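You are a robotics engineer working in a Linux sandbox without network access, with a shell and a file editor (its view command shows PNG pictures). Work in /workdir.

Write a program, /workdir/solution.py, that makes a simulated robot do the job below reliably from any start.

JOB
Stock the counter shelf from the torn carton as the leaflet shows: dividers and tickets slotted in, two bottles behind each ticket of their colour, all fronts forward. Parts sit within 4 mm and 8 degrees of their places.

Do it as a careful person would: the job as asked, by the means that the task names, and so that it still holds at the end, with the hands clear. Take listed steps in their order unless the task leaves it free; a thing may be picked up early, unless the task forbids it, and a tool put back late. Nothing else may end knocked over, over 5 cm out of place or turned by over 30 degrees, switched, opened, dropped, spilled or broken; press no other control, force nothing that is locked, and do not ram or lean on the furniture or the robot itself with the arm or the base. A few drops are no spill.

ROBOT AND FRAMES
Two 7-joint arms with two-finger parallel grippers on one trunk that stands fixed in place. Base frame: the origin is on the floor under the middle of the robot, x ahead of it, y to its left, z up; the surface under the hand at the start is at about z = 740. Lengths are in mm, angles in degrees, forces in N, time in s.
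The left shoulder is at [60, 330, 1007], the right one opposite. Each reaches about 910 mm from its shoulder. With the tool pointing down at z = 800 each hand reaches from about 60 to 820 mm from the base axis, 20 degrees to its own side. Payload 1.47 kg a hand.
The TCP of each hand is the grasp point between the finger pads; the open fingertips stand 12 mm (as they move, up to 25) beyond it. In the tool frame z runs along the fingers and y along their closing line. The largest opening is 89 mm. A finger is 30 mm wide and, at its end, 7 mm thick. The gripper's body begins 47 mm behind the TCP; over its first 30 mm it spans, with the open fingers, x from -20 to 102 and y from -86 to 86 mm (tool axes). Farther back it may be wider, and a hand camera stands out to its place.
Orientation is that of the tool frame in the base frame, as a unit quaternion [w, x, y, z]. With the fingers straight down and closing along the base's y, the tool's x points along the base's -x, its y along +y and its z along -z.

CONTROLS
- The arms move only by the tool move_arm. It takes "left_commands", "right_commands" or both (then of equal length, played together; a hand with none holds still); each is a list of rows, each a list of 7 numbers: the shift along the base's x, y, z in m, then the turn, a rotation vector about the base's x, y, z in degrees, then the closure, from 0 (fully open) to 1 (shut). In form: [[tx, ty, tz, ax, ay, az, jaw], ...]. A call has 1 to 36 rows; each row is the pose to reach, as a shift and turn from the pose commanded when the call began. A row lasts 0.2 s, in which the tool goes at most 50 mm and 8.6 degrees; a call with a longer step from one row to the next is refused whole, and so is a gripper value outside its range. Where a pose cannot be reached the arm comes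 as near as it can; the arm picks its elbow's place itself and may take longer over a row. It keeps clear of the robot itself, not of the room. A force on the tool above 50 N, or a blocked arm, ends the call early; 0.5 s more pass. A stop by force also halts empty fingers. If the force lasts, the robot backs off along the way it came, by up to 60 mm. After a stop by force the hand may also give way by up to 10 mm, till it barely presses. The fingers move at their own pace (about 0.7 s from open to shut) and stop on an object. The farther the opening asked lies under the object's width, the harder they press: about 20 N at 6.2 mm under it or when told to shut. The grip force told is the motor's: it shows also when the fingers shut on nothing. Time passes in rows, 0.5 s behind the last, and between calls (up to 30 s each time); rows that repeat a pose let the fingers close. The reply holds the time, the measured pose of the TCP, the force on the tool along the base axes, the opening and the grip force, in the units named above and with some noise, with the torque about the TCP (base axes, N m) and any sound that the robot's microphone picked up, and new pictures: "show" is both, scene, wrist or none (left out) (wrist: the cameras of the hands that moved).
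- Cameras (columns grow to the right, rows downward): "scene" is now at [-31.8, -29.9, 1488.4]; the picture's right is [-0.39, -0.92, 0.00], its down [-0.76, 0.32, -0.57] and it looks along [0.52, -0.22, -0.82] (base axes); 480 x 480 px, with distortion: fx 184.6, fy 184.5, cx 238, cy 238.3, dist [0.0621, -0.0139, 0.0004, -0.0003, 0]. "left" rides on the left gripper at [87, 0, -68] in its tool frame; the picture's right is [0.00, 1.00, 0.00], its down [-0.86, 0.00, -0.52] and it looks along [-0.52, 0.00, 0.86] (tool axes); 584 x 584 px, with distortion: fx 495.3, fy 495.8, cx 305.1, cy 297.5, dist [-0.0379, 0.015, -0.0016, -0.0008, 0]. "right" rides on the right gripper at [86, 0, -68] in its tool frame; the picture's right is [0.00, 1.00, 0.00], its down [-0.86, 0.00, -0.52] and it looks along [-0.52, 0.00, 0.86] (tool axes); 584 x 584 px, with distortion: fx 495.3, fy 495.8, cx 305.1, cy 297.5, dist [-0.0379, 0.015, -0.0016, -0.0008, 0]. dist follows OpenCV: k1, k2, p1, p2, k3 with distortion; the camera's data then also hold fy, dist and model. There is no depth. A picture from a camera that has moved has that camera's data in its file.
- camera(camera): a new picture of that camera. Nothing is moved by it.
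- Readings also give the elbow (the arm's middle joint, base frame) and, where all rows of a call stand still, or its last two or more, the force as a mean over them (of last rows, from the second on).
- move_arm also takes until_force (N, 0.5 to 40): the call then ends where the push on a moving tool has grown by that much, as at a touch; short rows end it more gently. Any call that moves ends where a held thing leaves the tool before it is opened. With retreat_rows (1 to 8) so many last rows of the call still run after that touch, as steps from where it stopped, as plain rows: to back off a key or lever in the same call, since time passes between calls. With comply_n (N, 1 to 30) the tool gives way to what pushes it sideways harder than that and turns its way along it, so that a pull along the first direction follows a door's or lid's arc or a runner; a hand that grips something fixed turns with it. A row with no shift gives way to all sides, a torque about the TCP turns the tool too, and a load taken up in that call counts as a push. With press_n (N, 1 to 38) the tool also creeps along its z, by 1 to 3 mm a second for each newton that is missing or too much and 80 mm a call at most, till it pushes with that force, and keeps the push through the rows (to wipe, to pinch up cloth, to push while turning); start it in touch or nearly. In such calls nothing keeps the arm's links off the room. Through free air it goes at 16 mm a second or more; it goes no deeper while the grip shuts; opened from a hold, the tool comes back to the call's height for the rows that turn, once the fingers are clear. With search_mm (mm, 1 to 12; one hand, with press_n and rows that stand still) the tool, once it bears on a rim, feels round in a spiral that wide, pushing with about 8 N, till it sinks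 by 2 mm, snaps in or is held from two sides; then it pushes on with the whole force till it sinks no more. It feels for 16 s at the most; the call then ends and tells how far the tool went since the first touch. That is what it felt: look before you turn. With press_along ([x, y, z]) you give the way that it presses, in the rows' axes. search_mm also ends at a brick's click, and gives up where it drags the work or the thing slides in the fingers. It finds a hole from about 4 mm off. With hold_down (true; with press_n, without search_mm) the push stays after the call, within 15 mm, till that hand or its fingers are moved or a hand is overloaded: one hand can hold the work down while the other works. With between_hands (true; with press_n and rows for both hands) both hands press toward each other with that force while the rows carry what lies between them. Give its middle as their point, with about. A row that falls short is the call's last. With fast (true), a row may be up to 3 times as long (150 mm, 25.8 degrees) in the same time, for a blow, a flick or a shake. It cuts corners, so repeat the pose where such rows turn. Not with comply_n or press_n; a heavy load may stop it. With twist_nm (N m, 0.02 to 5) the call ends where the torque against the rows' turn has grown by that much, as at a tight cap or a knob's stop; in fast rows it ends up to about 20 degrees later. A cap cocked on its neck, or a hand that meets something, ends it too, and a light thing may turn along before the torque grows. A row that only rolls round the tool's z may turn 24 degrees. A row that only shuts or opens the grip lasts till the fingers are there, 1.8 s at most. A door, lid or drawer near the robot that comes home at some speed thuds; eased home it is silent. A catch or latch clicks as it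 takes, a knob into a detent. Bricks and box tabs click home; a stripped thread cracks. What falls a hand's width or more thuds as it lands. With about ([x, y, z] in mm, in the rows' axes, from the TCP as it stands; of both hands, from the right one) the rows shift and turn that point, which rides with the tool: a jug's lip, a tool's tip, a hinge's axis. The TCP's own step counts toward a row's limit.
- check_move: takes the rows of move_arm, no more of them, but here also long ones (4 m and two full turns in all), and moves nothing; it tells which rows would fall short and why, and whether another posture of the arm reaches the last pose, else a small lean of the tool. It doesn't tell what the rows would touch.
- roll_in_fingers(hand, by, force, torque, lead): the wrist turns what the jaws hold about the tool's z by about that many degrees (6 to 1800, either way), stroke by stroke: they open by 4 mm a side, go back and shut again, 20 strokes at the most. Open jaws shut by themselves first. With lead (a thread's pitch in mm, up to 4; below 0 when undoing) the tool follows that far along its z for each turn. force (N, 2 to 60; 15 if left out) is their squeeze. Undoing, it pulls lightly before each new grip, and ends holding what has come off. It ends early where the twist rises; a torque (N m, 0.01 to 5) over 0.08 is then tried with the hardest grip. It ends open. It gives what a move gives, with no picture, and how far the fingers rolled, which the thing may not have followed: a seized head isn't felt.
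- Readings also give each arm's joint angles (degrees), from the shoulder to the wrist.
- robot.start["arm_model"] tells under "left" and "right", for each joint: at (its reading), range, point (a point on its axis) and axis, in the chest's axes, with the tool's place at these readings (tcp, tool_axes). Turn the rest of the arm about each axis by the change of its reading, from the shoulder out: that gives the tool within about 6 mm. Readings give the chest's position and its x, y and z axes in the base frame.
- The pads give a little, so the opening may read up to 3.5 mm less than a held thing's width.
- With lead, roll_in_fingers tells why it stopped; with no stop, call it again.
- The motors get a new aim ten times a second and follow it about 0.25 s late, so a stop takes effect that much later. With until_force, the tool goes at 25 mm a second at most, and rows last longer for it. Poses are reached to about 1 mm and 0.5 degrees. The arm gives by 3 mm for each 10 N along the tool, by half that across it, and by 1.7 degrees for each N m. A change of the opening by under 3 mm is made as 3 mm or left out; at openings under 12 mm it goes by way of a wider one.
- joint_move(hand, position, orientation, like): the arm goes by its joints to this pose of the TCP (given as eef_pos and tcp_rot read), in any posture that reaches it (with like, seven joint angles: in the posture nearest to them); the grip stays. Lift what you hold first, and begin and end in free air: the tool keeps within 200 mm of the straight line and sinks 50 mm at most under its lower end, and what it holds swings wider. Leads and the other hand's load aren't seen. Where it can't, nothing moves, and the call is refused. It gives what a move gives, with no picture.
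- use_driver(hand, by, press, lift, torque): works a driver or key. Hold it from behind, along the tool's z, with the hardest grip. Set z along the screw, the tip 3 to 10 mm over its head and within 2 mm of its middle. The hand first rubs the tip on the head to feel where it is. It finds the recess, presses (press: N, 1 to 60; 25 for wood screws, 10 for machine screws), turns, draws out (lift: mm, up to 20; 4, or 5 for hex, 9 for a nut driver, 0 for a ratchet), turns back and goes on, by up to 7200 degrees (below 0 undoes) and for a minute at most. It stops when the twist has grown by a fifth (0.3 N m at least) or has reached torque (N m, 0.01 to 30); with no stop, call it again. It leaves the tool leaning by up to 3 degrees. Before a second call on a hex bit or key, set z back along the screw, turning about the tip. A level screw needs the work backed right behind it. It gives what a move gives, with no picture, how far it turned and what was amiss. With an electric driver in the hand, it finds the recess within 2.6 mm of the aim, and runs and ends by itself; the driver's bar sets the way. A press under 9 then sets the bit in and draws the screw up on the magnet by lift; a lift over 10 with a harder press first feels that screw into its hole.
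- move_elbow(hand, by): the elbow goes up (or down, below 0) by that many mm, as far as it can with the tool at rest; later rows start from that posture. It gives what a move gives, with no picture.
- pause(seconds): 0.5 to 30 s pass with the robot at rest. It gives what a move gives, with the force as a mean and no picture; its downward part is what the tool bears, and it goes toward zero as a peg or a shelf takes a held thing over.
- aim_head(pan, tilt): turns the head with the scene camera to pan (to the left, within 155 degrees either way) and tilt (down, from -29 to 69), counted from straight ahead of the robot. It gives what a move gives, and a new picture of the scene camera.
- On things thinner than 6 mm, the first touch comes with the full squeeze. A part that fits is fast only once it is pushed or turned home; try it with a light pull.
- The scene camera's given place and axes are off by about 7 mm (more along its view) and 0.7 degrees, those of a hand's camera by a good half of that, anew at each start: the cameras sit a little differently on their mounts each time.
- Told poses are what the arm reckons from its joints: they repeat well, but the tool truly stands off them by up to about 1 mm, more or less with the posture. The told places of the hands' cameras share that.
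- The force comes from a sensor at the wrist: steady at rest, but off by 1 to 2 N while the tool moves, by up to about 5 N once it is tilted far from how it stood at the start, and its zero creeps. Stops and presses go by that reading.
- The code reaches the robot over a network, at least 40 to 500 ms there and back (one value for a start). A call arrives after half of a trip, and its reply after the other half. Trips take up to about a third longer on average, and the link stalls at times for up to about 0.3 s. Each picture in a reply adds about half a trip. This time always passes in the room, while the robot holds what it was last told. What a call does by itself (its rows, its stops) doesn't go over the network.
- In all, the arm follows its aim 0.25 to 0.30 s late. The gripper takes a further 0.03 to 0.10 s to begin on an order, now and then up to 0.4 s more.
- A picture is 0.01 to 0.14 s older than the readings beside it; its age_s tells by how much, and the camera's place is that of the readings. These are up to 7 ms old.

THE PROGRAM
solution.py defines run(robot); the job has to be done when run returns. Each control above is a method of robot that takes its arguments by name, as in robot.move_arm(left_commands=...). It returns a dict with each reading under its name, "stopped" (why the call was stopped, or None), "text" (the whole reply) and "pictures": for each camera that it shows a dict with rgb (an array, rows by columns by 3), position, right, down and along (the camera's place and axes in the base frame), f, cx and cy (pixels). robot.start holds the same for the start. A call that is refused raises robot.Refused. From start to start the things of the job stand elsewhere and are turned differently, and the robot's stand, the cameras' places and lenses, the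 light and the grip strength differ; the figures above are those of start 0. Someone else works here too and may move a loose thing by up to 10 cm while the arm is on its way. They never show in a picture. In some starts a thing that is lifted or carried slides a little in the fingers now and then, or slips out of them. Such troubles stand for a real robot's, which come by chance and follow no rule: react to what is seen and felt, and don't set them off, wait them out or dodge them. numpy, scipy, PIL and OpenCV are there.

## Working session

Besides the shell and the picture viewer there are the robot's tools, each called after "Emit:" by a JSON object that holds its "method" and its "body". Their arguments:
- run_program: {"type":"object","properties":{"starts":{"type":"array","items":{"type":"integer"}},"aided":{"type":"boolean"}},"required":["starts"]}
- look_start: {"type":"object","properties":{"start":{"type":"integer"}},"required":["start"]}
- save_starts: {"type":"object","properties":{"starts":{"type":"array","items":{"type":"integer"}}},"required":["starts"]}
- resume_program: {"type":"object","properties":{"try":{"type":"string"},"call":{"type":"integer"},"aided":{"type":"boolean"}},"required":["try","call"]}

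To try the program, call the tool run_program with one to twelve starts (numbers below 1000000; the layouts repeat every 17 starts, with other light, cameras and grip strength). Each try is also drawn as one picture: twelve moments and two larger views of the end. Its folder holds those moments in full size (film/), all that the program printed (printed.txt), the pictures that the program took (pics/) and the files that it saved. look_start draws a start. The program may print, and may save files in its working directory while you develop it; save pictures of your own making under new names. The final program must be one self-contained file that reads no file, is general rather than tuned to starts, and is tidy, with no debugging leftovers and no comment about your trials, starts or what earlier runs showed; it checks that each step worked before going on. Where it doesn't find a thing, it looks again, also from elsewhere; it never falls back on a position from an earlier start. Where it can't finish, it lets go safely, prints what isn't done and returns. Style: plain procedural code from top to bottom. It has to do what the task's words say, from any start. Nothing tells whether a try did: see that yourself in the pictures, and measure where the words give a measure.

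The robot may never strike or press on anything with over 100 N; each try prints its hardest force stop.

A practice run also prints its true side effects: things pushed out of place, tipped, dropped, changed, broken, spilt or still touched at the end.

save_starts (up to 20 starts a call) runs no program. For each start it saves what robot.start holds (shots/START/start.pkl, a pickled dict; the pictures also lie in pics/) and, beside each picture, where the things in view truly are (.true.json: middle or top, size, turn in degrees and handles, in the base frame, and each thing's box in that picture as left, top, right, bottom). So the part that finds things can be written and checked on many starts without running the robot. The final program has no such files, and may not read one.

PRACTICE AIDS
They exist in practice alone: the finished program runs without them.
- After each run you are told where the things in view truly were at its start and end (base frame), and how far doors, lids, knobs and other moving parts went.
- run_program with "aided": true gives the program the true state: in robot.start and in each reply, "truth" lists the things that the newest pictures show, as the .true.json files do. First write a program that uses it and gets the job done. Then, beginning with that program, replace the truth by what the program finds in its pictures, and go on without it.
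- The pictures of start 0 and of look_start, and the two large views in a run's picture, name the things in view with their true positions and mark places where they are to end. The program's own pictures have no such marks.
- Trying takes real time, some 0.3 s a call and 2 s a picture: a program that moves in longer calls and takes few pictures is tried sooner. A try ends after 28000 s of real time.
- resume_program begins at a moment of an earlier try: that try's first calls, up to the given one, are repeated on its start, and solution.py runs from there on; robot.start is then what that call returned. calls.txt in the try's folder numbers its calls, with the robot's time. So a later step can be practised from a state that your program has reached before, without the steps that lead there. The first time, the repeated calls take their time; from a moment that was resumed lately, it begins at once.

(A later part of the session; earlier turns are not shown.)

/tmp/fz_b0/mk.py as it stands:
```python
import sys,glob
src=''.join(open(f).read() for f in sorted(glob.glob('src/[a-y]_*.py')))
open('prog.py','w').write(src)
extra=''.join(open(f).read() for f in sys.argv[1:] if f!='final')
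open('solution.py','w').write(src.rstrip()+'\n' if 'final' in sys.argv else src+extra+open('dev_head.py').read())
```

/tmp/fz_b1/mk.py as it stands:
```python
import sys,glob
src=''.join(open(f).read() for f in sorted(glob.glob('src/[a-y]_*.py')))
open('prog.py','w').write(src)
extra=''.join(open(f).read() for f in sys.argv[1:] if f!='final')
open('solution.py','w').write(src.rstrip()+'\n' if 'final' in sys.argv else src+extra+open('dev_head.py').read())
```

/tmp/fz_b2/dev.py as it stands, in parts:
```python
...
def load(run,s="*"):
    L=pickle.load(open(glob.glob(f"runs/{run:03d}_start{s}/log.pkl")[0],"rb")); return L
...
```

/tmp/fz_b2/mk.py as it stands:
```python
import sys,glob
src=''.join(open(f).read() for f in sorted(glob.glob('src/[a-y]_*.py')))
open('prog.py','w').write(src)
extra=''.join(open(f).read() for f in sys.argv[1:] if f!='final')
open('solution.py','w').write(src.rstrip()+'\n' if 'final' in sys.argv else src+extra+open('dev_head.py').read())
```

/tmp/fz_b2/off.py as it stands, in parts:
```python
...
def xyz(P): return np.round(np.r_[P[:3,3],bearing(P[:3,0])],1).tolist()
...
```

View /workdir/runs/037_start154/film.png

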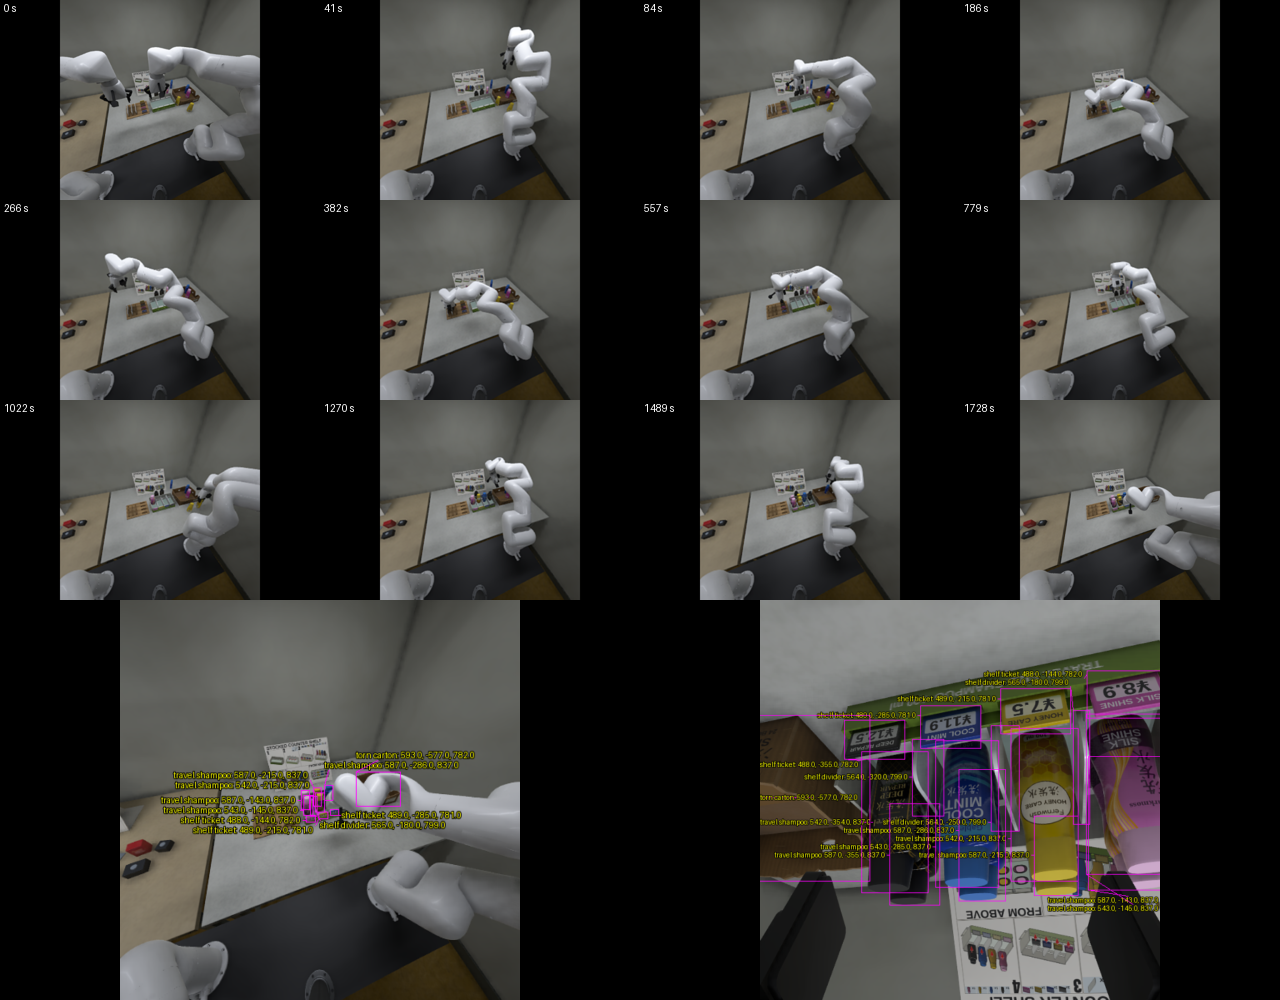

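```bash
cd /workdir && ls runs/037_start154 | head; cat > t79.py <<'EOF'
from off import *
L=load(37,154); last=None
for i,(n,k,r) in enumerate(L):
    if 'state' in r:
        T=r['state'][0]; c=[t[2] for t in T if t[0]=='carton'][0]
        if c is not None:
            v=xyz(c)
            if v!=last: print(i,v); last=v
for i,(n,k,r) in enumerate(L):
    if n=='move_arm' and 'right_wrist_force' in r and np.linalg.norm(r['right_wrist_force'])>6: print(i,r['right_eef_pos'],r['right_wrist_force'],(r.get('stopped') or '')[:60])
EOF
python3 t79.py; grep -l "" runs/*start137/printed.txt runs/*start120/printed.txt; grep -rh -o '"name": "torn carton".\{0,120\}' shots/1/pics/*.true.json 2>/dev/null | head -2; ls shots | head -30
```

```text
calls.txt
film
film.png
log.pkl
pics
printed.txt
solution.py
runs/032_start137/printed.txt
runs/024_start120/printed.txt
0
1
10
11
12
13
14
15
16
2
3
4
5
6
7
8
9Traceback (most recent call last):
  File "/workdir/t79.py", line 5, in <module>
    T=r['state'][0]; c=[t[2] for t in T if t[0]=='carton'][0]
                       ~~~~~~~~~~~~~~~~~~~~~~~~~~~~~~~~~~~^^^
IndexError: list index out of range
```

```bash
cd /workdir && sed -i "s/c=\[t\[2\] for t in T if t\[0\]=='carton'\]\[0\]/c=([t[2] for t in T if t[0]=='carton']+[None])[0]/" t79.py && python3 t79.py; python3 - <<'EOF'
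import json,glob
for f in glob.glob('/workdir/shots/1/pics/*.true.json'):
    for t in json.load(open(f)) if isinstance(json.load(open(f)),list) else json.load(open(f)).get('things',[]):
        if 'carton' in t['name']: print(f,t)
EOF
```

```text
34 [592.0, -578.0, 740.0, -3.0]
62 [591.8, -577.4, 739.6, -1.2]
137 [591.7, -577.6, 739.9, -1.2]
234 [591.6, -577.5, 740.0, -1.3]
150 [562.0, -251.0, 814.5] [-4.9, -2.0, 12.8] 
172 [561.4, -319.9, 812.7] [0.3, -1.2, 8.1] 
```

```bash
cd /workdir && cp solution.py v/dev_037.py && python3 mk.py final && cat mk.py && sed -n 1,400p solution.py
```

```text
import sys,glob,re
src=''.join(open(f).read() for f in sorted(glob.glob('src/[a-y]_*.py')))
open('prog.py','w').write(src)
extra=''.join(open(f).read() for f in sys.argv[1:] if f!='final')
clean=''.join(l for l in src.splitlines(True) if not re.match(r'\s*print\("[A-Z]{3,}',l)).rstrip()+'\n'
open('final.py','w').write(clean)
open('solution.py','w').write(clean if 'final' in sys.argv else src+extra+open('dev_head.py').read())
"""Stock the counter shelf as its leaflet shows: dividers, tickets, back row, front row.

The right arm does the work and its wrist camera does the looking. Lengths are in mm and
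angles in degrees. A pose is a 4 x 4 matrix. A box is a pose with three half sizes.
"""
import functools
import itertools

import cv2
import numpy as np
from scipy import ndimage, optimize
from scipy.spatial.transform import Rotation

X, Y, Z = np.eye(3)
DOWN = np.diag([-1.0, 1.0, -1.0])
SHOULDER = np.array([60.0, -330.0, 1007.0])
WRIST_SPAN = 635.0
TABLE_HEIGHT = 740.0
TABLE_FRONT = 245.0
WIDE_OPEN = 89.0
LENS = np.array([86.0, 0.0, -68.0])
SIGHT = np.array([-0.52, 0.0, 0.86])

world = {"random": np.random.default_rng(0)}


# ------------------------------------------------------------------ geometry

def unit(vector):
    return vector / (np.linalg.norm(vector, axis=-1, keepdims=True) + 1e-12)


def cross(a, b):
    """The cross product of two single vectors, for which numpy's own is slow."""
    return np.array([a[1] * b[2] - a[2] * b[1], a[2] * b[0] - a[0] * b[2], a[0] * b[1] - a[1] * b[0]])


def turn(axis, degrees=1.0):
    return cv2.Rodrigues(np.radians(np.asarray(axis, float) * degrees))[0]


def turn_of(rotation):
    return Rotation.from_matrix(rotation).as_rotvec(degrees=True)


def heading(degrees):
    return turn(Z, degrees) @ X


def bearing(vector):
    return np.degrees(np.arctan2(vector[1], vector[0]))


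def wrapped(degrees):
    return (degrees + 180) % 360 - 180


def frame(position=(0, 0, 0), rotation=np.eye(3)):
    pose = np.eye(4)
    pose[:3, :3], pose[:3, 3] = rotation, position
    return pose


def standing(x, y, z, yaw):
    return frame((x, y, z), turn(Z, yaw))


def inverse(pose):
    return frame(-pose[:3, 3] @ pose[:3, :3], pose[:3, :3].T)


def apply(pose, points):
    return np.asarray(points) @ pose[:3, :3].T + pose[:3, 3]


def shifted(pose, shift):
    return frame(pose[:3, 3] + shift, pose[:3, :3])


def turned_about(pose, rotation, pivot):
    return frame(pivot + rotation @ (pose[:3, 3] - pivot), rotation @ pose[:3, :3])


def difference(a, b):
    """Distance and angle between two poses."""
    return np.linalg.norm(a[:3, 3] - b[:3, 3]), np.linalg.norm(turn_of(a[:3, :3] @ b[:3, :3].T))


def lattice(*axes):
    return np.stack(np.meshgrid(*axes, indexing="ij"), -1)


# ------------------------------------------------------------------ the arm

def azimuth(position):
    return bearing(position - SHOULDER)


def tool_rotation(yaw, swing=(0, 0, 0)):
    """Fingers down, turned about the vertical by yaw, then swung about a level axis."""
    return turn(Z, yaw) @ turn(swing) @ DOWN


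def yaw_and_swing(pose):
    """Undo tool_rotation, with the yaw counted within the range of the last joint."""
    axis = cross(-Z, pose[:3, 2])
    swing = unit(axis) * np.degrees(np.arctan2(np.linalg.norm(axis), -pose[2, 2]))
    yaw = bearing((turn(-swing) @ pose[:3, :3] @ DOWN)[:, 0])
    middle = azimuth(pose[:3, 3]) - 168
    return middle + wrapped(yaw - middle), turn(Z, -yaw) @ swing


def wrist_of(pose):
    """The frame of the wrist's joints, which lie behind the hand and off its axis toward the shoulder."""
    behind = pose[:3, 3] - 247 * pose[:3, 2]
    inward = unit(SHOULDER - behind - pose[:3, 2] * ((SHOULDER - behind) @ pose[:3, 2]))
    return frame(behind + 76 * inward, np.transpose([inward, cross(pose[:3, 2], inward), pose[:3, 2]]))


def stretch(pose):
    return np.linalg.norm(wrist_of(pose)[:3, 3] - SHOULDER)


def tilt_of(axis):
    return np.degrees(np.arccos(np.clip(axis[2], -1, 1)))


def reachable(pose):
    return (tilt_of(-pose[:3, 2]) < 66 and 200 < stretch(pose) <= WRIST_SPAN
            and -310 < yaw_and_swing(pose)[0] - azimuth(pose[:3, 3]) < -20)


def eased(pose, pivot):
    """Lean the tool about the pivot just so far that the arm reaches."""
    axis = heading(azimuth(pose[:3, 3]) - 90)
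    for lean in np.arange(0, 60, 0.5):
        leaned = turned_about(pose, turn(axis, lean), pivot)
        if stretch(leaned) <= WRIST_SPAN:
            break
    return leaned


def between(start, end, step=36.0):
    """Poses from start to end that take the wrist the way round that it can go."""
    (yaw0, swing0), (yaw1, swing1) = yaw_and_swing(start), yaw_and_swing(end)
    shift = end[:3, 3] - start[:3, 3]
    count = int(max(np.linalg.norm(shift) / step, (abs(yaw1 - yaw0) + np.linalg.norm(swing1 - swing0)) / 7.5)) + 1
    return [frame(start[:3, 3] + shift * t, tool_rotation(yaw0 + (yaw1 - yaw0) * t, swing0 + (swing1 - swing0) * t))
            for t in np.arange(1, count + 1) / count]


def joint_axes():
    """For each joint as the arm stands now, the shift at the origin and the turn that one degree of it gives."""
    model, pose, axes = world["arm"], frame(world["reply"]["chest position"]), []
    for point, axis, at, angle in zip(model["point"], model["axis"], model["at"], world["reply"]["right_joint angles"]):
        axes.append((apply(pose, point), pose[:3, :3] @ axis))
        pose = pose @ turned_about(np.eye(4), turn(axis, angle - at), np.array(point))
    points, directions = np.array(axes).transpose(1, 0, 2)
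    return np.c_[np.radians(np.cross(points, directions)), directions]


def correction(axes):
    """What takes the hand from its told pose to its true one, given the small errors in the joints' zeros."""
    motion = world["zeros"] @ axes
    return frame(motion[:3], turn(motion[3:]))


def told_pose():
    w, x, y, z = world["reply"]["right_tcp_rot"]
    return frame(world["reply"]["right_eef_pos"], Rotation.from_quat([x, y, z, w]).as_matrix())


def measured_pose():
    return correction(joint_axes()) @ told_pose()


def commanded_pose():
    return correction(joint_axes()) @ world["aim"]


def opening():
    return world["reply"]["right_gripper_width"]


def rows_for(poses):
    start = world["aim"]
    return [[*((pose[:3, 3] - start[:3, 3]) / 1000).tolist(), *turn_of(pose[:3, :3] @ start[:3, :3].T).tolist(), world["jaw"]]
            for pose in poses]


def move(poses, width=None, step=40.0, hold=1, **options):
    """Go through the poses. Returns None on arrival, else "lost", "touch" or "short"."""
    if width is not None:
        world["jaw"] = float(np.clip(1 - width / WIDE_OPEN, 0, 1))
    path, last, to_told = [], world["aim"], inverse(correction(joint_axes()))
    for pose in [to_told @ pose for pose in poses]:
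        shift, twist = pose[:3, 3] - last[:3, 3], turn_of(pose[:3, :3] @ last[:3, :3].T)
        count = int(max(np.linalg.norm(shift) / step, np.linalg.norm(twist) / 8.2)) + 1
        path += [frame(last[:3, 3] + shift * t, turn(twist, t) @ last[:3, :3]) for t in np.arange(1, count + 1) / count]
        last = pose
    path += [last] * hold
    for first in range(0, len(path), 36):
        piece = path[first:first + 36]
        reply = world["reply"] = world["robot"].move_arm(right_commands=rows_for(piece), **options)
        distance, angle = difference(told_pose(), piece[-1])
        short = distance > 5 or angle > 4
        world["aim"] = told_pose() if short or reply["stopped"] or options.keys() & {"press_n", "comply_n"} else piece[-1]
        if reply["stopped"]:
            return "lost" if "left the tool" in reply["stopped"] else "short" if "blocked" in reply["stopped"] else "touch"
        if short:
            return "short"
    return None


def stow_left_arm():
    shift = (np.array([330.0, 520.0, 1130.0]) - world["reply"]["left_eef_pos"]) / 1000
    count = int(np.linalg.norm(shift) / 0.04) + 1
    world["reply"] = world["robot"].move_arm(left_commands=[[*(shift * k / count).tolist(), 0, 0, 0, 0] for k in range(1, count + 1)])


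def viewpoint(target, yaw, tilt, distance):
    """Tool pose whose camera looks at the target along the yaw, tilted from straight down."""
    rotation = tool_rotation(yaw, -Y * (tilt - 31))
    return eased(frame(target - rotation @ (LENS + distance * SIGHT), rotation), target)


# ------------------------------------------------------------------ shapes
# Boxes are kept as rows: three axes, the middle, the half sizes. The fixtures' x runs away
# from the robot. A part stands on its origin, with x along its width and its front toward -y.

def blocks(*extents):
    """Boxes from their extents (x from, x to, y from, y to, z from, z to)."""
    ends = np.array(extents, float).reshape(-1, 3, 2)
    return np.concatenate([np.tile(np.eye(3), (len(ends), 1, 1)), ends.mean(2)[:, None], abs(np.diff(ends))[:, None, :, 0] / 2], 1)


def placed(boxes, pose):
    moved = boxes.copy()
    moved[:, :4] = boxes[:, :4] @ pose[:3, :3].T
    moved[:, 3] += pose[:3, 3]
    return moved


def grown(boxes, margin):
    bigger = boxes.copy()
    bigger[:, 4] += margin
    return bigger


def corners(boxes):
    signs = np.array(list(itertools.product((-1, 1), repeat=3)))
    return boxes[:, 3:4] + (signs * boxes[:, 4:5]) @ boxes[:, :3]


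def rim(x, y, half_x, half_y, z):
    points = [(x + i * half_x, y + j * half_y, z) for i, j in ((-1, -1), (1, -1), (1, 1), (-1, 1))]
    return list(zip(points, points[1:] + points[:1]))


def dotted(lines, spacing=5.0):
    """Points along the lines, and the direction at each."""
    points, directions = [], []
    for start, end in np.array(lines, float):
        count = max(2, int(np.linalg.norm(end - start) / spacing))
        points += list(np.linspace(start, end, count + 2)[1:-1])
        directions += [unit(end - start)] * count
    return np.array(points), np.array(directions)


LANES = {"pink": 105.0, "yellow": 35.0, "blue": -35.0, "black": -105.0}
DIVIDER_SLOTS = (-70.0, 0.0, 70.0)
BOTTLE_ROWS = (22.5, -22.5)
SHELF_FLOOR = 30.0
TICKET_SLOT = (-76.0, 20.0)
TICKET_SOCKETS = [(x, -72.0) for x in (-75.0, -25.0, 25.0, 75.0)]
DIVIDER_SOCKETS = [(0.0, y) for y in (16.0, 58.0, 100.0)]
RACK_FLOOR = 8.0


def shelf_shape():
    boxes = [(-67.5, 67.5, -140, 140, 0, 30), (-70.4, -67.5, -140, 140, 0, 46), (-82.5, -67.5, -140, 140, 0, 32),
             (67.5, 70.4, -140, 140, 0, 99.5)]
    lines = [((x, -140, z), (x, 140, z)) for x, z in ((-67.5, 46), (-70.4, 46), (-82.5, 32), (-82.5, 0), (67.5, 99.5), (67.5, 46))]
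    for side in (-1, 1):
        inner, outer = side * 140, side * 143.8
        boxes += [(-70.2, 70.2, inner, outer, 0, 85), (-42, 42, outer, side * 163, 0, 3)]
        lines += [((-82.5, inner, 0), (-82.5, inner, 32)), ((-82.5, inner, 32), (-70.4, inner, 32)),
                  ((-70.2, inner, 85), (67.5, inner, 85)), ((-70.2, outer, 85), (67.5, outer, 85)),
                  ((-70.2, outer, 85), (-70.2, outer, 0)), ((-53.5, inner, 30), (53.5, inner, 30))]
        for y in LANES.values():
            low, high = (y + way * (35 if abs(y + way * 35) > 100 else 29.6) for way in (-1, 1))
            boxes.append((side * 53.5, side * 67.5, low, high, 0, 46))
            lines += [((side * 53.5, low, z), (side * 53.5, high, z)) for z in (30, 46)]
        for y, way in itertools.product(DIVIDER_SLOTS, (-1, 1)):
            lines += [((side * 53.5, y + way * 5.4, 46), (side * 67.5, y + way * 5.4, 46)),
                      ((side * 53.5, y + way * 2.5, 30), (side * 53.5, y + way * 2.5, 41))]
    for y in LANES.values():
        lines += rim(-77.3, y, 3.2, 28.5, 32)
    return dict(boxes=blocks(*boxes), edges=dotted(lines))


def rack_shape():
    boxes, lines = [(-100, 100, -125, 125, 0, 8)], rim(0, 0, 99.9, 124.7, 8)
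    for sockets, half_x, half_y in ((TICKET_SOCKETS, 7.6, 32), (DIVIDER_SOCKETS, 72.6, 7.7)):
        for x, y in sockets:
            boxes.append((x - half_x, x + half_x, y - half_y, y + half_y, 0, 20))
            lines += rim(x, y, half_x, half_y, 8) + rim(x, y, half_x, half_y, 20) + rim(x, y, half_x - 3.1, half_y - 3.1, 20)
    return dict(boxes=blocks(*boxes), edges=dotted(lines))


def carton_shape():
    """The torn upper edges are uneven and bulge outward, so only the lower edges and the corners are given."""
    boxes = [(-115.5, 115.5, -130.5, 130.5, 0, 5)]
    for side, (inner, outer, low) in itertools.product((-1, 1), ((110, 115.5, 0), (115.5, 122, 45))):
        boxes += [(side * inner, side * outer, -130.5, 130.5, low, 85), (-115.5, 115.5, side * (inner + 15), side * (outer + 15), low, 85)]
    lines = rim(0, 0, 115.5, 130.5, 0) + rim(0, 0, 110, 125, 5)
    return dict(boxes=blocks(*boxes), edges=dotted(lines + [(start, (*start[:2], 45)) for start, _ in lines]))


def ring_shape(heights, half_widths, half_depths, squareness, boxes):
    """A part as a stack of rounded rectangles, closed below and above."""
    angles = np.arange(40) * np.pi / 20
    power = np.pad(np.broadcast_to(squareness, len(heights)), 1, "edge")[:, None]
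    radius = (abs(np.cos(angles)) ** power + abs(np.sin(angles)) ** power) ** (-1 / power)
    mesh = np.stack([np.r_[0.01, half_widths, 0.01][:, None] * radius * np.cos(angles),
                     np.r_[0.01, half_depths, 0.01][:, None] * radius * np.sin(angles),
                     np.pad(heights, 1, "edge")[:, None] + 0 * radius], -1)
    beside = np.roll(mesh, -1, 1)
    return dict(mesh=mesh, boxes=blocks(*boxes), height=heights[-1],
                normals=unit(np.cross(beside[1:] - mesh[:-1], mesh[1:] - beside[:-1])),
                middles=(mesh[1:] + mesh[:-1] + beside[1:] + beside[:-1]) / 4)


def bottle_shape(half_widths, squareness):
    heights = [0, 2.6, 8, 21, 36, 52, 67, 83, 95, 101.5, 106, 109, 109.01, 135]
    half_depths = [13.4, 14.9, 15.1, 15.2, 15.3, 15.3, 15.3, 15.3, 15.0, 14.8, 14.3, 13.9, 13.5, 12.2]
    return ring_shape(heights, half_widths + [19.4, 17.0], half_depths, [squareness] * 12 + [2.6, 2.6],
                      [(-26.5, 26.5, -15.5, 15.5, 0, 109), (-19, 19, -13.2, 13.2, 109, 135)])


SHAPES = {
    "shelf": shelf_shape(),
    "rack": rack_shape(),
    "carton": carton_shape(),
    "leaflet": dict(boxes=placed(blocks((0, 60, -212, 212, 0, 300)), frame(rotation=turn(Y, 27)))),
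    "divider": ring_shape([0, 14, 28, 43, 49, 53.6, 56.9, 58], [66.5] * 4 + [65.3, 62.1, 57.2, 51.5], [2] * 8, 60,
                          [(-66.5, 66.5, -2, 2, 0, 58)]),
    "ticket": dict(ring_shape([0, 14, 28, 42.2], [25.8] * 4, [1.9] * 4, 60, [(-26, 26, -2, 2, 0, 42.2)]),
                   price_box=dotted([[(x, -2, z) for x, z, _ in line] for line in rim(0, 22.5, 22.9, 8.1, 0)], 2.6)),
    "pink": bottle_shape([22.3, 23.7, 25.2, 26.2, 24.4, 21.9, 21.6, 23.0, 23.8, 22.7, 21.4, 20.2], 2.4),
    "yellow": bottle_shape([20.5, 23.5, 24.6, 26.0, 26.4, 25.6, 24.3, 21.7, 19.7, 19.4, 19.4, 19.4], 2.2),
    "blue": bottle_shape([18.8, 20.0, 20.5, 21.7, 22.8, 24.0, 25.3, 26.4, 26.6, 26.4, 24.3, 20.0], 3.1),
    "black": bottle_shape([24.5, 26.0, 26.4, 26.6, 26.7, 26.7, 26.7, 26.7, 26.7, 26.7, 25.8, 23.4], 4.3),
}


def new_thing(kind, pose, colour=None):
    return dict(kind=kind, colour=colour, pose=pose, shape=SHAPES[colour if kind == "bottle" else kind],
                last_pose=None, mirage=None, faced=False, evidence=0.0, given=None, doubted=False, views=[], moves=0, setbacks=0, leeway=0.0, shunned=[], nudges=[])


def boxes_of(things):
    return np.concatenate([placed(thing["shape"]["boxes"], thing["pose"]) for thing in things] + [np.zeros((0, 5, 3))])


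def middle_of(part):
    return apply(part["pose"], Z * part["shape"]["height"] / 2)


def others(*excluded):
    """Every thing whose place is known, but for the given ones."""
    return [thing for thing in world["things"] if thing["pose"] is not None and not any(thing is other for other in excluded)]


def parts(*kinds):
    return [thing for thing in world["things"] if thing["kind"] in kinds]


def fingertip(width):
    return 25 - 0.93 * (55 - np.sqrt(55 ** 2 - (width / 2 - 8) ** 2))


def finger_boxes(width):
    """Both fingers and their linkage, in the tool frame."""
    tip, extents = fingertip(width), []
    for half_x, inner, outer, back, front in ((14, 0, 7, 11, 0), (15, 0, 13.5, 44, 11), (10, 2, 21, 53, 44),
                                              (10, 2, 35, 61, 53), (10, 2, 51, 100, 61)):
        outer = min(width / 2 + outer, 87)
        extents += [(-half_x, half_x, side * (width / 2 + inner), side * outer, tip - back, tip - front) for side in (-1, 1)]
    return blocks(*extents)


PALM_BOXES = blocks((-20, 20, -53, 53, -77, -47), (-38, 38, -53, 53, -150, -77), (20, 102, -25, 25, -125, -52), (-46, 46, -46, 46, -290, -150))


# ------------------------------------------------------------------ pictures

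CUES = {  # hue, saturation and brightness, the last as a share of the picture's grey
    "black": ((0, 360), (0.0, 0.30), (0.0, 0.42)),
    "pink": ((285, 338), (0.11, 1), (0.3, 9)),
```

```bash
cd /workdir && cat src/c_pictures.py src/d_fixtures.py src/f_travel.py
```

```text
# ------------------------------------------------------------------ pictures

CUES = {  # hue, saturation and brightness, the last as a share of the picture's grey
    "black": ((0, 360), (0.0, 0.30), (0.0, 0.42)),
    "pink": ((285, 338), (0.11, 1), (0.3, 9)),
    "yellow": ((43, 60), (0.45, 1), (0.35, 9)),
    "blue": ((192, 245), (0.33, 1), (0.2, 9)),
    "green": ((68, 115), (0.35, 1), (0.2, 9)),
    "glass": ((145, 188), (0.06, 0.22), (0.5, 9)),
    "card": ((15, 41), (0.3, 1), (0.1, 0.72)),
    "wood": ((20, 41), (0.24, 1), (0.72, 9)),
    "grey": ((0, 360), (0.0, 0.06), (0.42, 9)),
}
CUE = {name: number for number, name in enumerate(CUES, 1)}
OLD_EDGE, NEW_EDGE, UNSEEN = 253, 254, 255
TINTS = {"pink": (1, -2, 1), "yellow": (1, 1, -2), "blue": (-1, 0, 1), "black": (-5, -1, 4)}


def camera_of(view):
    return correction(view["axes"]) @ view["told"] @ world["mount"]


def eye_of(view):
    return camera_of(view)[:3, 3]


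def project(view, points):
    camera, picture = camera_of(view), view["lens"]
    local = (points - camera[:3, 3]) @ camera[:3, :3]
    x, y = (local[..., axis] / np.maximum(local[..., 2], 1.0) for axis in (0, 1))
    k1, k2, p1, p2 = picture["dist"][:4]
    square = np.minimum(x * x + y * y, 1.5)
    scale = 1 + k1 * square + k2 * square ** 2 + 2 * (p1 * y + p2 * x).clip(-0.1, 0.1)
    return np.stack([picture["f"] * (x * scale + p2 * square) + picture["cx"], picture["fy"] * (y * scale + p1 * square) + picture["cy"]], -1)


def view_from(picture):
    """A wrist picture with its colour cast taken out and each pixel given a cue."""
    rgb = cv2.GaussianBlur(picture["rgb"].astype(np.float32), (0, 0), 0.8) + 1
    sample = rgb[::5, ::5].reshape(-1, 3)
    level = sample.mean(1)
    greyish = (np.ptp(sample, axis=1) < 0.25 * level) & (level > 0.5 * np.percentile(level, 80))
    greyish |= not greyish.any()
    world["casts"].append(np.median(sample[greyish] / level[greyish, None], 0))
    rgb /= (np.median(world["casts"], 0) * np.percentile(level[greyish], 60)).astype(np.float32)
    hsv = cv2.cvtColor(cv2.GaussianBlur(rgb, (0, 0), 0.8), cv2.COLOR_RGB2HSV)
    cues = np.zeros(rgb.shape[:2], np.uint8)
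    for name, limits in CUES.items():
        cues[cv2.inRange(hsv, *map(tuple, np.array(limits, float).T.tolist())) > 0] = CUE[name]
    cues[hsv[..., 2] < 0.2] = CUE["black"]
    axes = Rotation.from_matrix(np.array([picture["right"], picture["down"], picture["along"]], float).T).as_matrix()
    view = dict(told=frame(picture["position"], axes), axes=joint_axes(), lens={key: picture[key] for key in ("f", "fy", "cx", "cy", "dist")},
                tones=np.sqrt(rgb + 0.05), cues=cues)
    rays = lattice(np.arange(len(cues)) - picture["cy"], np.arange(len(cues)) - picture["cx"], [picture["f"]])[:, :, 0] @ axes.T[[1, 0, 2]]
    off_table = rays[..., 0] * (view["told"][2, 3] - TABLE_HEIGHT) < rays[..., 2] * (view["told"][0, 3] - TABLE_FRONT)
    cues[off_table & (cues == CUE["black"])] = UNSEEN
    fingers = placed(grown(finger_boxes(opening()), 4.5), measured_pose())
    for outline in project(view, corners(fingers)):
        cv2.fillConvexPoly(cues, cv2.convexHull(outline.clip(-5000, 5000).astype(np.int32)), UNSEEN)
    cues[:3], cues[-3:], cues[:, :3], cues[:, -3:] = (UNSEEN,) * 4
    return view


def cues_at(view, points):
    pixels = np.round(project(view, points)).clip(0, len(view["cues"]) - 1).astype(int)
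    return view["cues"][pixels[..., 1], pixels[..., 0]]


def sampled(image, pixels):
    return cv2.remap(image, pixels.astype(np.float32), None, cv2.INTER_LINEAR, borderMode=cv2.BORDER_REPLICATE)


def screened(eye, points, boxes):
    """Which points have one of the boxes between them and the eye."""
    if not len(points):
        return np.zeros(0, bool)
    middle = points.mean(0)
    along = np.clip((boxes[:, 3] - eye) @ (middle - eye) / np.sum((middle - eye) ** 2), 0, 1)
    aside = np.linalg.norm(eye + along[:, None] * (middle - eye) - boxes[:, 3], axis=1)
    boxes = boxes[aside < np.linalg.norm(boxes[:, 4], axis=1) + np.linalg.norm(points - middle, axis=1).max()]
    start = np.einsum("bij,bj->bi", boxes[:, :3], eye - boxes[:, 3])
    way = ((points - eye) @ boxes[:, :3].reshape(-1, 3).T).reshape(len(points), -1, 3) + 1e-9
    low, high = (-boxes[:, 4] - start) / way, (boxes[:, 4] - start) / way
    enter, leave = np.minimum(low, high).max(2), np.maximum(low, high).min(2)
    return ((enter < leave) & (enter < 1) & (leave > 0)).any(1)


def in_sight(view, points, thing, margin=-0.7):
    """Which points on the thing the camera can see, with the other things grown by the margin."""
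    own = thing["shape"]["boxes"].copy()
    own[:, 4] = own[:, 4] * (0.7, 0.7, 0.97) if thing["kind"] == "bottle" else own[:, 4] - 0.7
    seen = cues_at(view, points) != UNSEEN
    seen[seen] = ~screened(eye_of(view), points[seen], np.concatenate([placed(own, thing["pose"]), grown(boxes_of(others(thing)), margin)]))
    return seen


# ------------------------------------------------------------------ fitting shapes to edges

def outline_of(thing, view):
    """The points where the view should show an edge of the thing, and that edge's direction.

    A ticket's edges have its colour on one side. The third result is 1 where that is the inner side, -1 the outer, and 0 if unknown.
    """
    shape, pose = thing["shape"], thing["pose"]
    printed = "price_box" in shape and thing["colour"] is not None
    if "edges" in shape:
        points, directions = shape["edges"]
    else:
        mesh = shape["mesh"]
        facing = np.sum((apply(inverse(pose), eye_of(view)) - shape["middles"]) * shape["normals"], -1) > 0
        crease = np.sum(shape["normals"][1:] * shape["normals"][:-1], -1) < 0.5
        ring, around = np.nonzero((facing[1:] != facing[:-1]) | (crease & facing[1:] & (not printed)))
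        starts, ends = mesh[ring + 1, around], mesh[ring + 1, (around + 1) % mesh.shape[1]]
        ring, around = np.nonzero(facing != np.roll(facing, 1, 1))
        upright = mesh[ring + 1, around, 2] - mesh[ring, around, 2] > 1
        starts, ends = np.r_[starts, mesh[ring, around][upright]], np.r_[ends, mesh[ring + 1, around][upright]]
        counts = np.round(np.linalg.norm(ends - starts, axis=1) / 2.6).astype(int)
        which = np.repeat(np.arange(len(counts)), counts)
        share = (np.arange(len(which)) - np.repeat(np.cumsum(counts) - counts, counts) + 0.5) / counts[which]
        points, directions = starts[which] + (ends - starts)[which] * share[:, None], unit(ends - starts)[which]
    sides = np.full(len(points), int(printed))
    if printed and thing["faced"] and unit(eye_of(view) - pose[:3, 3]) @ pose[:3, 1] < -0.25:
        box, along = shape["price_box"]
        points, directions, sides = np.r_[points, box], np.r_[directions, along], np.r_[sides, np.full(len(box), -1)]
    points, directions = apply(pose, points), directions @ pose[:3, :3].T
    seen = in_sight(view, points, thing)
    return points[seen], directions[seen], sides[seen]


def find_edges(thing, view, reach, slide=0):
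    """Look across the expected outline for edges, after sliding it as a whole to where it fits best.

    Returns the outline's points, their normals in the picture, and how far along these the edge is (NaN for none).
    """
    points, directions, sides = outline_of(thing, view)
    if len(points) < 20:
        return points[:0], np.zeros((0, 2)), np.zeros(0)
    pixels = project(view, points)
    along = unit(project(view, points + directions) - pixels)
    normals = along[:, ::-1] * (-1, 1)
    span = int(reach + 1.5 * slide) + 2
    steps = np.arange(-span, span + 0.1, 0.5)
    across = pixels[:, None] + steps[:, None] * normals[:, None]
    profile = sum(sampled(view["tones"], across + offset * along[:, None]) for offset in (-1.5, 0, 1.5)) / 3
    change = np.roll(profile, -1, 1) - np.roll(profile, 1, 1)
    slope = np.linalg.norm(change, axis=2)
    slope[:, [0, -1]] = 0
    if sides.any():
        inward = np.sign(np.sum((project(view, middle_of(thing)) - pixels) * normals, 1))
        slope *= (change @ TINTS[thing["colour"]]) * (sides * inward)[:, None] > 0
    rows, expected = np.arange(len(points)), np.zeros(len(points))
    if slide:
        offsets = lattice(*[np.arange(-slide, slide + 1)] * 2).reshape(-1, 2) @ normals.T
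        strength = ndimage.gaussian_filter1d(slope / (slope + 0.06), 1.5, axis=1)
        expected = offsets[strength[rows, np.round(2 * (offsets + span)).astype(int)].sum(1).argmax()]
    peaks = (slope >= np.roll(slope, -1, 1)) & (slope > np.roll(slope, 1, 1)) & (slope > 0.014)
    away = (steps - expected[:, None]) / reach
    merit = peaks * np.sqrt(slope) * np.exp(-away ** 2) * (abs(away) <= 1)
    best = merit.argmax(1).clip(1, len(steps) - 2)
    before, at, after = (slope[rows, best + k] for k in (-1, 0, 1))
    offset = steps[best] + 0.25 * (before - after) / np.minimum(before - 2 * at + after, -1e-6)
    return points, normals, np.where(merit.max(1) > 0, offset, np.nan)


FREE = (30, 30, 30, 30, 30, 30)
LEVEL = (30, 30, 0.5, 0.01, 0.01, 30)
ARM_SLACK = (3, 3, 3, 0.4, 0.4, 0.4) + (0.01, 0.1, 0.15, 0.1, 0.1, 0.1, 0.01)


def fit(things, views, stages, slack=LEVEL, calibrate=False):
    """Move the things until their outlines lie on the edges in the views.

    A stage is the reach and slide of one search for edges. The slack says how readily a thing shifts and
    turns along each base axis. With calibrate, the camera's seat on the hand and the joints' zeros are fitted too.
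    """
    count = 6 * len(things)
    shared = count + 13 * calibrate
    stiffness = 1 / np.r_[np.tile(slack, len(things)), ARM_SLACK * calibrate, np.full(3 * len(views), 0.25)] ** 2
    total = np.zeros(len(stiffness))
    for reach, slide in stages:
        slopes, misses = [], []
        for (i, thing), (j, view) in itertools.product(enumerate(things), enumerate(views)):
            points, normals, offsets = find_edges(thing, view, reach, slide)
            points, normals, offsets = (array[np.isfinite(offsets)] for array in (points, normals, offsets))
            push = np.einsum("nkd,nd->nk", project(view, points[:, None] + np.eye(3)) - project(view, points)[:, None], normals)
            slope = np.zeros((len(points), len(total)))
            slope[:, 6 * i:6 * i + 6] = np.c_[push, np.radians(np.cross(points - pivot_of(thing), push))]
            slope[:, shared + 3 * j:shared + 3 * j + 3] = push
            if calibrate:
                camera = camera_of(view)
                slope[:, count:shared] = -np.c_[push @ camera[:3, :3], np.radians(np.cross(points - camera[:3, 3], push)) @ camera[:3, :3],
                                                np.c_[push, np.radians(np.cross(points, push))] @ view["axes"].T]
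            slopes.append(slope)
            misses.append(offsets)
        slopes, misses = np.concatenate(slopes), np.concatenate(misses)
        change = np.zeros(len(total))
        for scale in np.geomspace(reach + slide, max(0.6, reach / 4), 5):
            weights = 0.3 / (1 + ((slopes @ change - misses) / scale) ** 2)
            change = np.linalg.solve((slopes.T * weights) @ slopes + np.diag(stiffness), (slopes.T * weights) @ misses - stiffness * total)
        total[:shared] += change[:shared]
        for thing, step in zip(things, change[:count].reshape(-1, 6)):
            thing["pose"] = shifted(turned_about(thing["pose"], turn(step[3:]), pivot_of(thing)), step[:3])
        if calibrate:
            seat_shift, seat_turn, zeros = np.split(change[count:shared], (3, 6))
            world.update(mount=world["mount"] @ frame(seat_shift, turn(seat_turn)), zeros=world["zeros"] + zeros)


def pivot_of(thing):
    return middle_of(thing) if "height" in thing["shape"] else thing["pose"][:3, 3]


def edge_support(thing, views):
    """The share of the expected outline that the views show."""
    offsets = np.concatenate([find_edges(thing, view, 3)[2] for view in views])
    return np.sum(abs(offsets) < 1.5) / (len(offsets) + 10)


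# ------------------------------------------------------------------ finding the fixtures

AREA = ((220.0, 1000.0), (-930.0, 430.0))


def patch(cue, half_x, half_y, z, inner, outer):
    """Marks for a rectangle: the weight of its cue just inside the border, and that just outside."""
    inside, outside = (dotted(rim(0, 0, half_x + margin, half_y + margin, z), 30)[0] for margin in (-12, 14))
    return [(cue, point, inner / len(inside)) for point in inside] + [(cue, point, outer / len(outside)) for point in outside]


def drawing(y, z, spacing, drop):
    """Marks for a row of pink, yellow and blue bottles drawn on the leaflet."""
    return [(colour, (0.51 * (z - k * drop), y - k * spacing, z - k * drop), 1 / 12) for k, colour in enumerate(("pink", "yellow", "blue"))]


MARKS = {
    "shelf": patch("glass", 53.5, 140, 30, 1, -0.7) + [("green", (-76, y, 32), 1 / 20) for y in np.linspace(-130, 130, 10)],
    "rack": patch("wood", 100, 125, 8, 1, -0.7),
    "carton": patch("card", 115, 130, 2, 0.5, -0.5) + patch("card", 119, 135, 75, 0.5, -0.5),
    "leaflet": drawing(178, 68, 17, 4) + drawing(66, 84, 25, 8) + drawing(-82, 70, 30, 0) + drawing(-127, 187, 17.5, 4),
}


def share_of_cue(views, points, cue):
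    """For each point, the share of the views that see the cue there."""
    seen = np.array([cues_at(view, points) for view in views])
    return (seen == CUE[cue]).sum(0) / ((seen != UNSEEN).sum(0) + 0.5)


def locate(kind, views, step=4.0):
    """Where on the table a fixture's marks agree best with the views, and how well."""
    xs, ys = (np.arange(low, high, step) for low, high in AREA)
    maps = {}
    for cue, point, _ in MARKS[kind]:
        if (cue, point[2]) not in maps:
            share = share_of_cue(views, lattice(xs, ys, [TABLE_HEIGHT + point[2]])[:, :, 0], cue)
            maps[cue, point[2]] = np.pad(ndimage.gaussian_filter(share, 1.0), 60).astype(np.float32)
    best = (-np.inf, None)
    for yaw in np.arange(-60, 60.1, 1.5):
        score = np.zeros((len(xs), len(ys)), np.float32)
        for cue, point, weight in MARKS[kind]:
            i, j = np.round(turn(Z, yaw) @ point / step).astype(int)[:2] + 60
            score += weight * maps[cue, point[2]][i:i + len(xs), j:j + len(ys)]
        i, j = np.unravel_index(score.argmax(), score.shape)
        if score[i, j] > best[0]:
            best = (score[i, j], standing(xs[i], ys[j], TABLE_HEIGHT, yaw))
    return best


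def fit_carton(views):
    """Fit the carton by its edges, from where it was and from round where its colour shows."""
    carton, tried = world["carton"], []
    located = locate("carton", views)[1]
    for pose in [carton["pose"]] + [located @ standing(x, y, 0, yaw) for x, y, yaw in itertools.product((0, -8, 8), (0, -8, 8), (0, -3, 3))]:
        carton["pose"] = standing(*pose[:2, 3], world["shelf"]["pose"][2, 3], bearing(pose[:3, 0]))
        fit([carton], views, ((6, 8), (4, 4), (3, 0), (3, 0)))
        tried.append((edge_support(carton, views), carton["pose"]))
    carton["pose"] = max(tried, key=lambda entry: entry[0])[1]


def socket_poses(kind):
    """Where plates of this kind stand in the rack."""
    sockets, yaw = (TICKET_SOCKETS, -90) if kind == "ticket" else (DIVIDER_SOCKETS, 0)
    return [world["rack"]["pose"] @ standing(x, y, RACK_FLOOR, yaw) for x, y in sockets]

# ------------------------------------------------------------------ keeping clear of things

MAP_CORNER = np.array([0, -1100])
MAP_SIZE = np.array([1200, 1700])
CLEAR_SPOT = np.array([480.0, -330.0, 1130.0])
WALLS = (440.0, -605.0)  # the back and right walls, from the middle of the shelf
WRIST_POINTS = np.array([turn(Y, angle) @ (55, y, 0) for angle in range(0, 360, 20) for y in range(-100, 101, 10)])


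def relief(things):
    """The height of the highest thing over each square millimetre of the table."""
    heights = np.full(MAP_SIZE, table_height(), np.float32)
    boxes = boxes_of(things)
    for box, ends in zip(boxes, corners(boxes)[..., :2]):
        (x0, y0), (x1, y1) = (np.clip(end - MAP_CORNER, 0, MAP_SIZE).astype(int) for end in (ends.min(0), ends.max(0) + 1))
        start = (lattice(np.arange(x0, x1) + MAP_CORNER[0], np.arange(y0, y1) + MAP_CORNER[1], [0.0])[:, :, 0] - box[3]) @ box[:3].T
        low, high = ((side * box[4] - start) / (box[:3, 2] + 1e-9) for side in (-1, 1))
        enter, leave = np.minimum(low, high).max(2), np.maximum(low, high).min(2)
        heights[x0:x1, y0:y1] = np.maximum(heights[x0:x1, y0:y1], np.where(enter < leave, leave, 0))
    return heights


def widened(heights, margin):
    return cv2.dilate(heights, np.ones((2 * margin + 1, 2 * margin + 1), np.uint8))


def height_at(heights, points):
    cells = np.clip(np.round(points[..., :2]) - MAP_CORNER, 0, MAP_SIZE - 1).astype(int)
    return heights[cells[..., 0], cells[..., 1]]


def skin_of(boxes, spacing):
    """Points all over the faces of the boxes."""
    points = []
    for box in boxes:
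        grid = lattice(*(np.linspace(-1, 1, int(2 * half / spacing) + 2) for half in box[4])).reshape(-1, 3)
        points.append(box[3] + (grid[abs(grid).max(1) == 1] * box[4]) @ box[:3])
    return np.concatenate(points)


@functools.cache
def hand_points(width):
    return np.concatenate([skin_of(finger_boxes(width), 5), skin_of(PALM_BOXES, 8)])


def headroom(pose, points, heights):
    """How far the wrist and the points, carried by the tool at this pose, are above the relief."""
    points = np.r_[apply(pose, points), apply(wrist_of(pose), WRIST_POINTS)]
    if world["shelf"]["pose"] is not None:
        x, y, _ = apply(inverse(world["shelf"]["pose"]), points).T
        if x.max() > WALLS[0] or y.min() < WALLS[1]:
            return -np.inf
    return (points[:, 2] - height_at(heights, points)).min()


def route(end, points, heights, bow):
    """Up, across in a bow and down again, just so high that the points stay above the relief."""
    start = commanded_pose()
    aside = heading(bearing(end[:3, 3] - start[:3, 3] + X * 0.1) + 90)
    level = min(start[2, 3], end[2, 3])
    while level < 1260:
        first, last = (shifted(pose, Z * max(0, level - pose[2, 3])) for pose in (start, end))
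        line = [first] + between(first, last)
        across = [shifted(pose, aside * bow * np.sin(t)) for pose, t in zip(line, np.linspace(0, np.pi, len(line)))]
        up, across, down = ([eased(pose, pose[:3, 3]) for pose in leg] for leg in (between(start, first), across, between(last, end)))
        lack = -min(headroom(pose, points, heights) for pose in across)
        if min(pose[0, 3] for pose in across) < min(start[0, 3], end[0, 3], TABLE_FRONT + 90) - 1:
            return None
        if lack <= 0:
            return up + across + across[-1:] + down[:-1] + [end]
        level += min(lack + 3, 60)
    return None


def travel(end, width=None, load=None):
    """Take the hand, and what it holds, over everything to the pose. Returns what move returns."""
    heights = widened(relief(others(load)), 16)
    points = hand_points(round(max(width or 0, opening())))
    if load is not None:
        points = np.concatenate([points, skin_of(placed(load["shape"]["boxes"], inverse(load["grip"])), 8)])
    floor = table_height() + (140 if load is None or load["kind"] == "bottle" else 0)
    bows = (0, 70, -70, 140, -140)
    routes = (route(end, points, np.maximum(heights, floor) + 32, bow) for bow in bows)
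    routes = (poses for poses in routes if poses)
    if load is None:
        poses = next(routes, None)
    else:
        poses = min(routes, default=None, key=lambda poses: np.sum(
            1 + ((height_at(heights, np.array(poses)[:, :3, 3]) - table_height()) / 45) ** 2))
    return move(poses, width) if poses else "short"


def straighten_arm():
    """Bring back an elbow that has drifted to one side, or a wrist that has flipped. The hand swings wide meanwhile, so it first goes high."""
    for _ in range(3):
        joints = world["reply"]["right_joint angles"]
        if (abs(joints[2]) < 45 or abs(joints[1]) < 10) and joints[5] > 0:
            return
        yaw = float(np.clip(yaw_and_swing(commanded_pose())[0], -290, -40))
        travel(frame(CLEAR_SPOT, tool_rotation(yaw)))
        if measured_pose()[2, 3] < table_height() + 260:
            return
        x, y, z, w = Rotation.from_matrix(tool_rotation(yaw)).as_quat().tolist()
        try:
            world["reply"] = world["robot"].joint_move(hand="right", position=CLEAR_SPOT.tolist(), orientation=[w, x, y, z],
                                                       like=[0.0, -10.0, 0.0, 105.0, 0.0, 80.0, -yaw - 180])
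        except world["robot"].Refused:
            return
        world["aim"] = told_pose()
```

```bash
cd /workdir && python3 mk.py && python3 - <<'EOF'
from off import *
for run,s in ((32,137),(24,120)):
    L=load(run,s)
    for i,(n,k,r) in enumerate(L):
        if 'state' in r and i>62:
            print(run,s,xyz([t[2] for t in r['state'][0] if t[0]=='carton'][0])); break
EOF
```

```text
32 137 [591.9, -576.9, 739.9, -1.2]
24 120 [593.0, -577.5, 740.4, -1.2]
```

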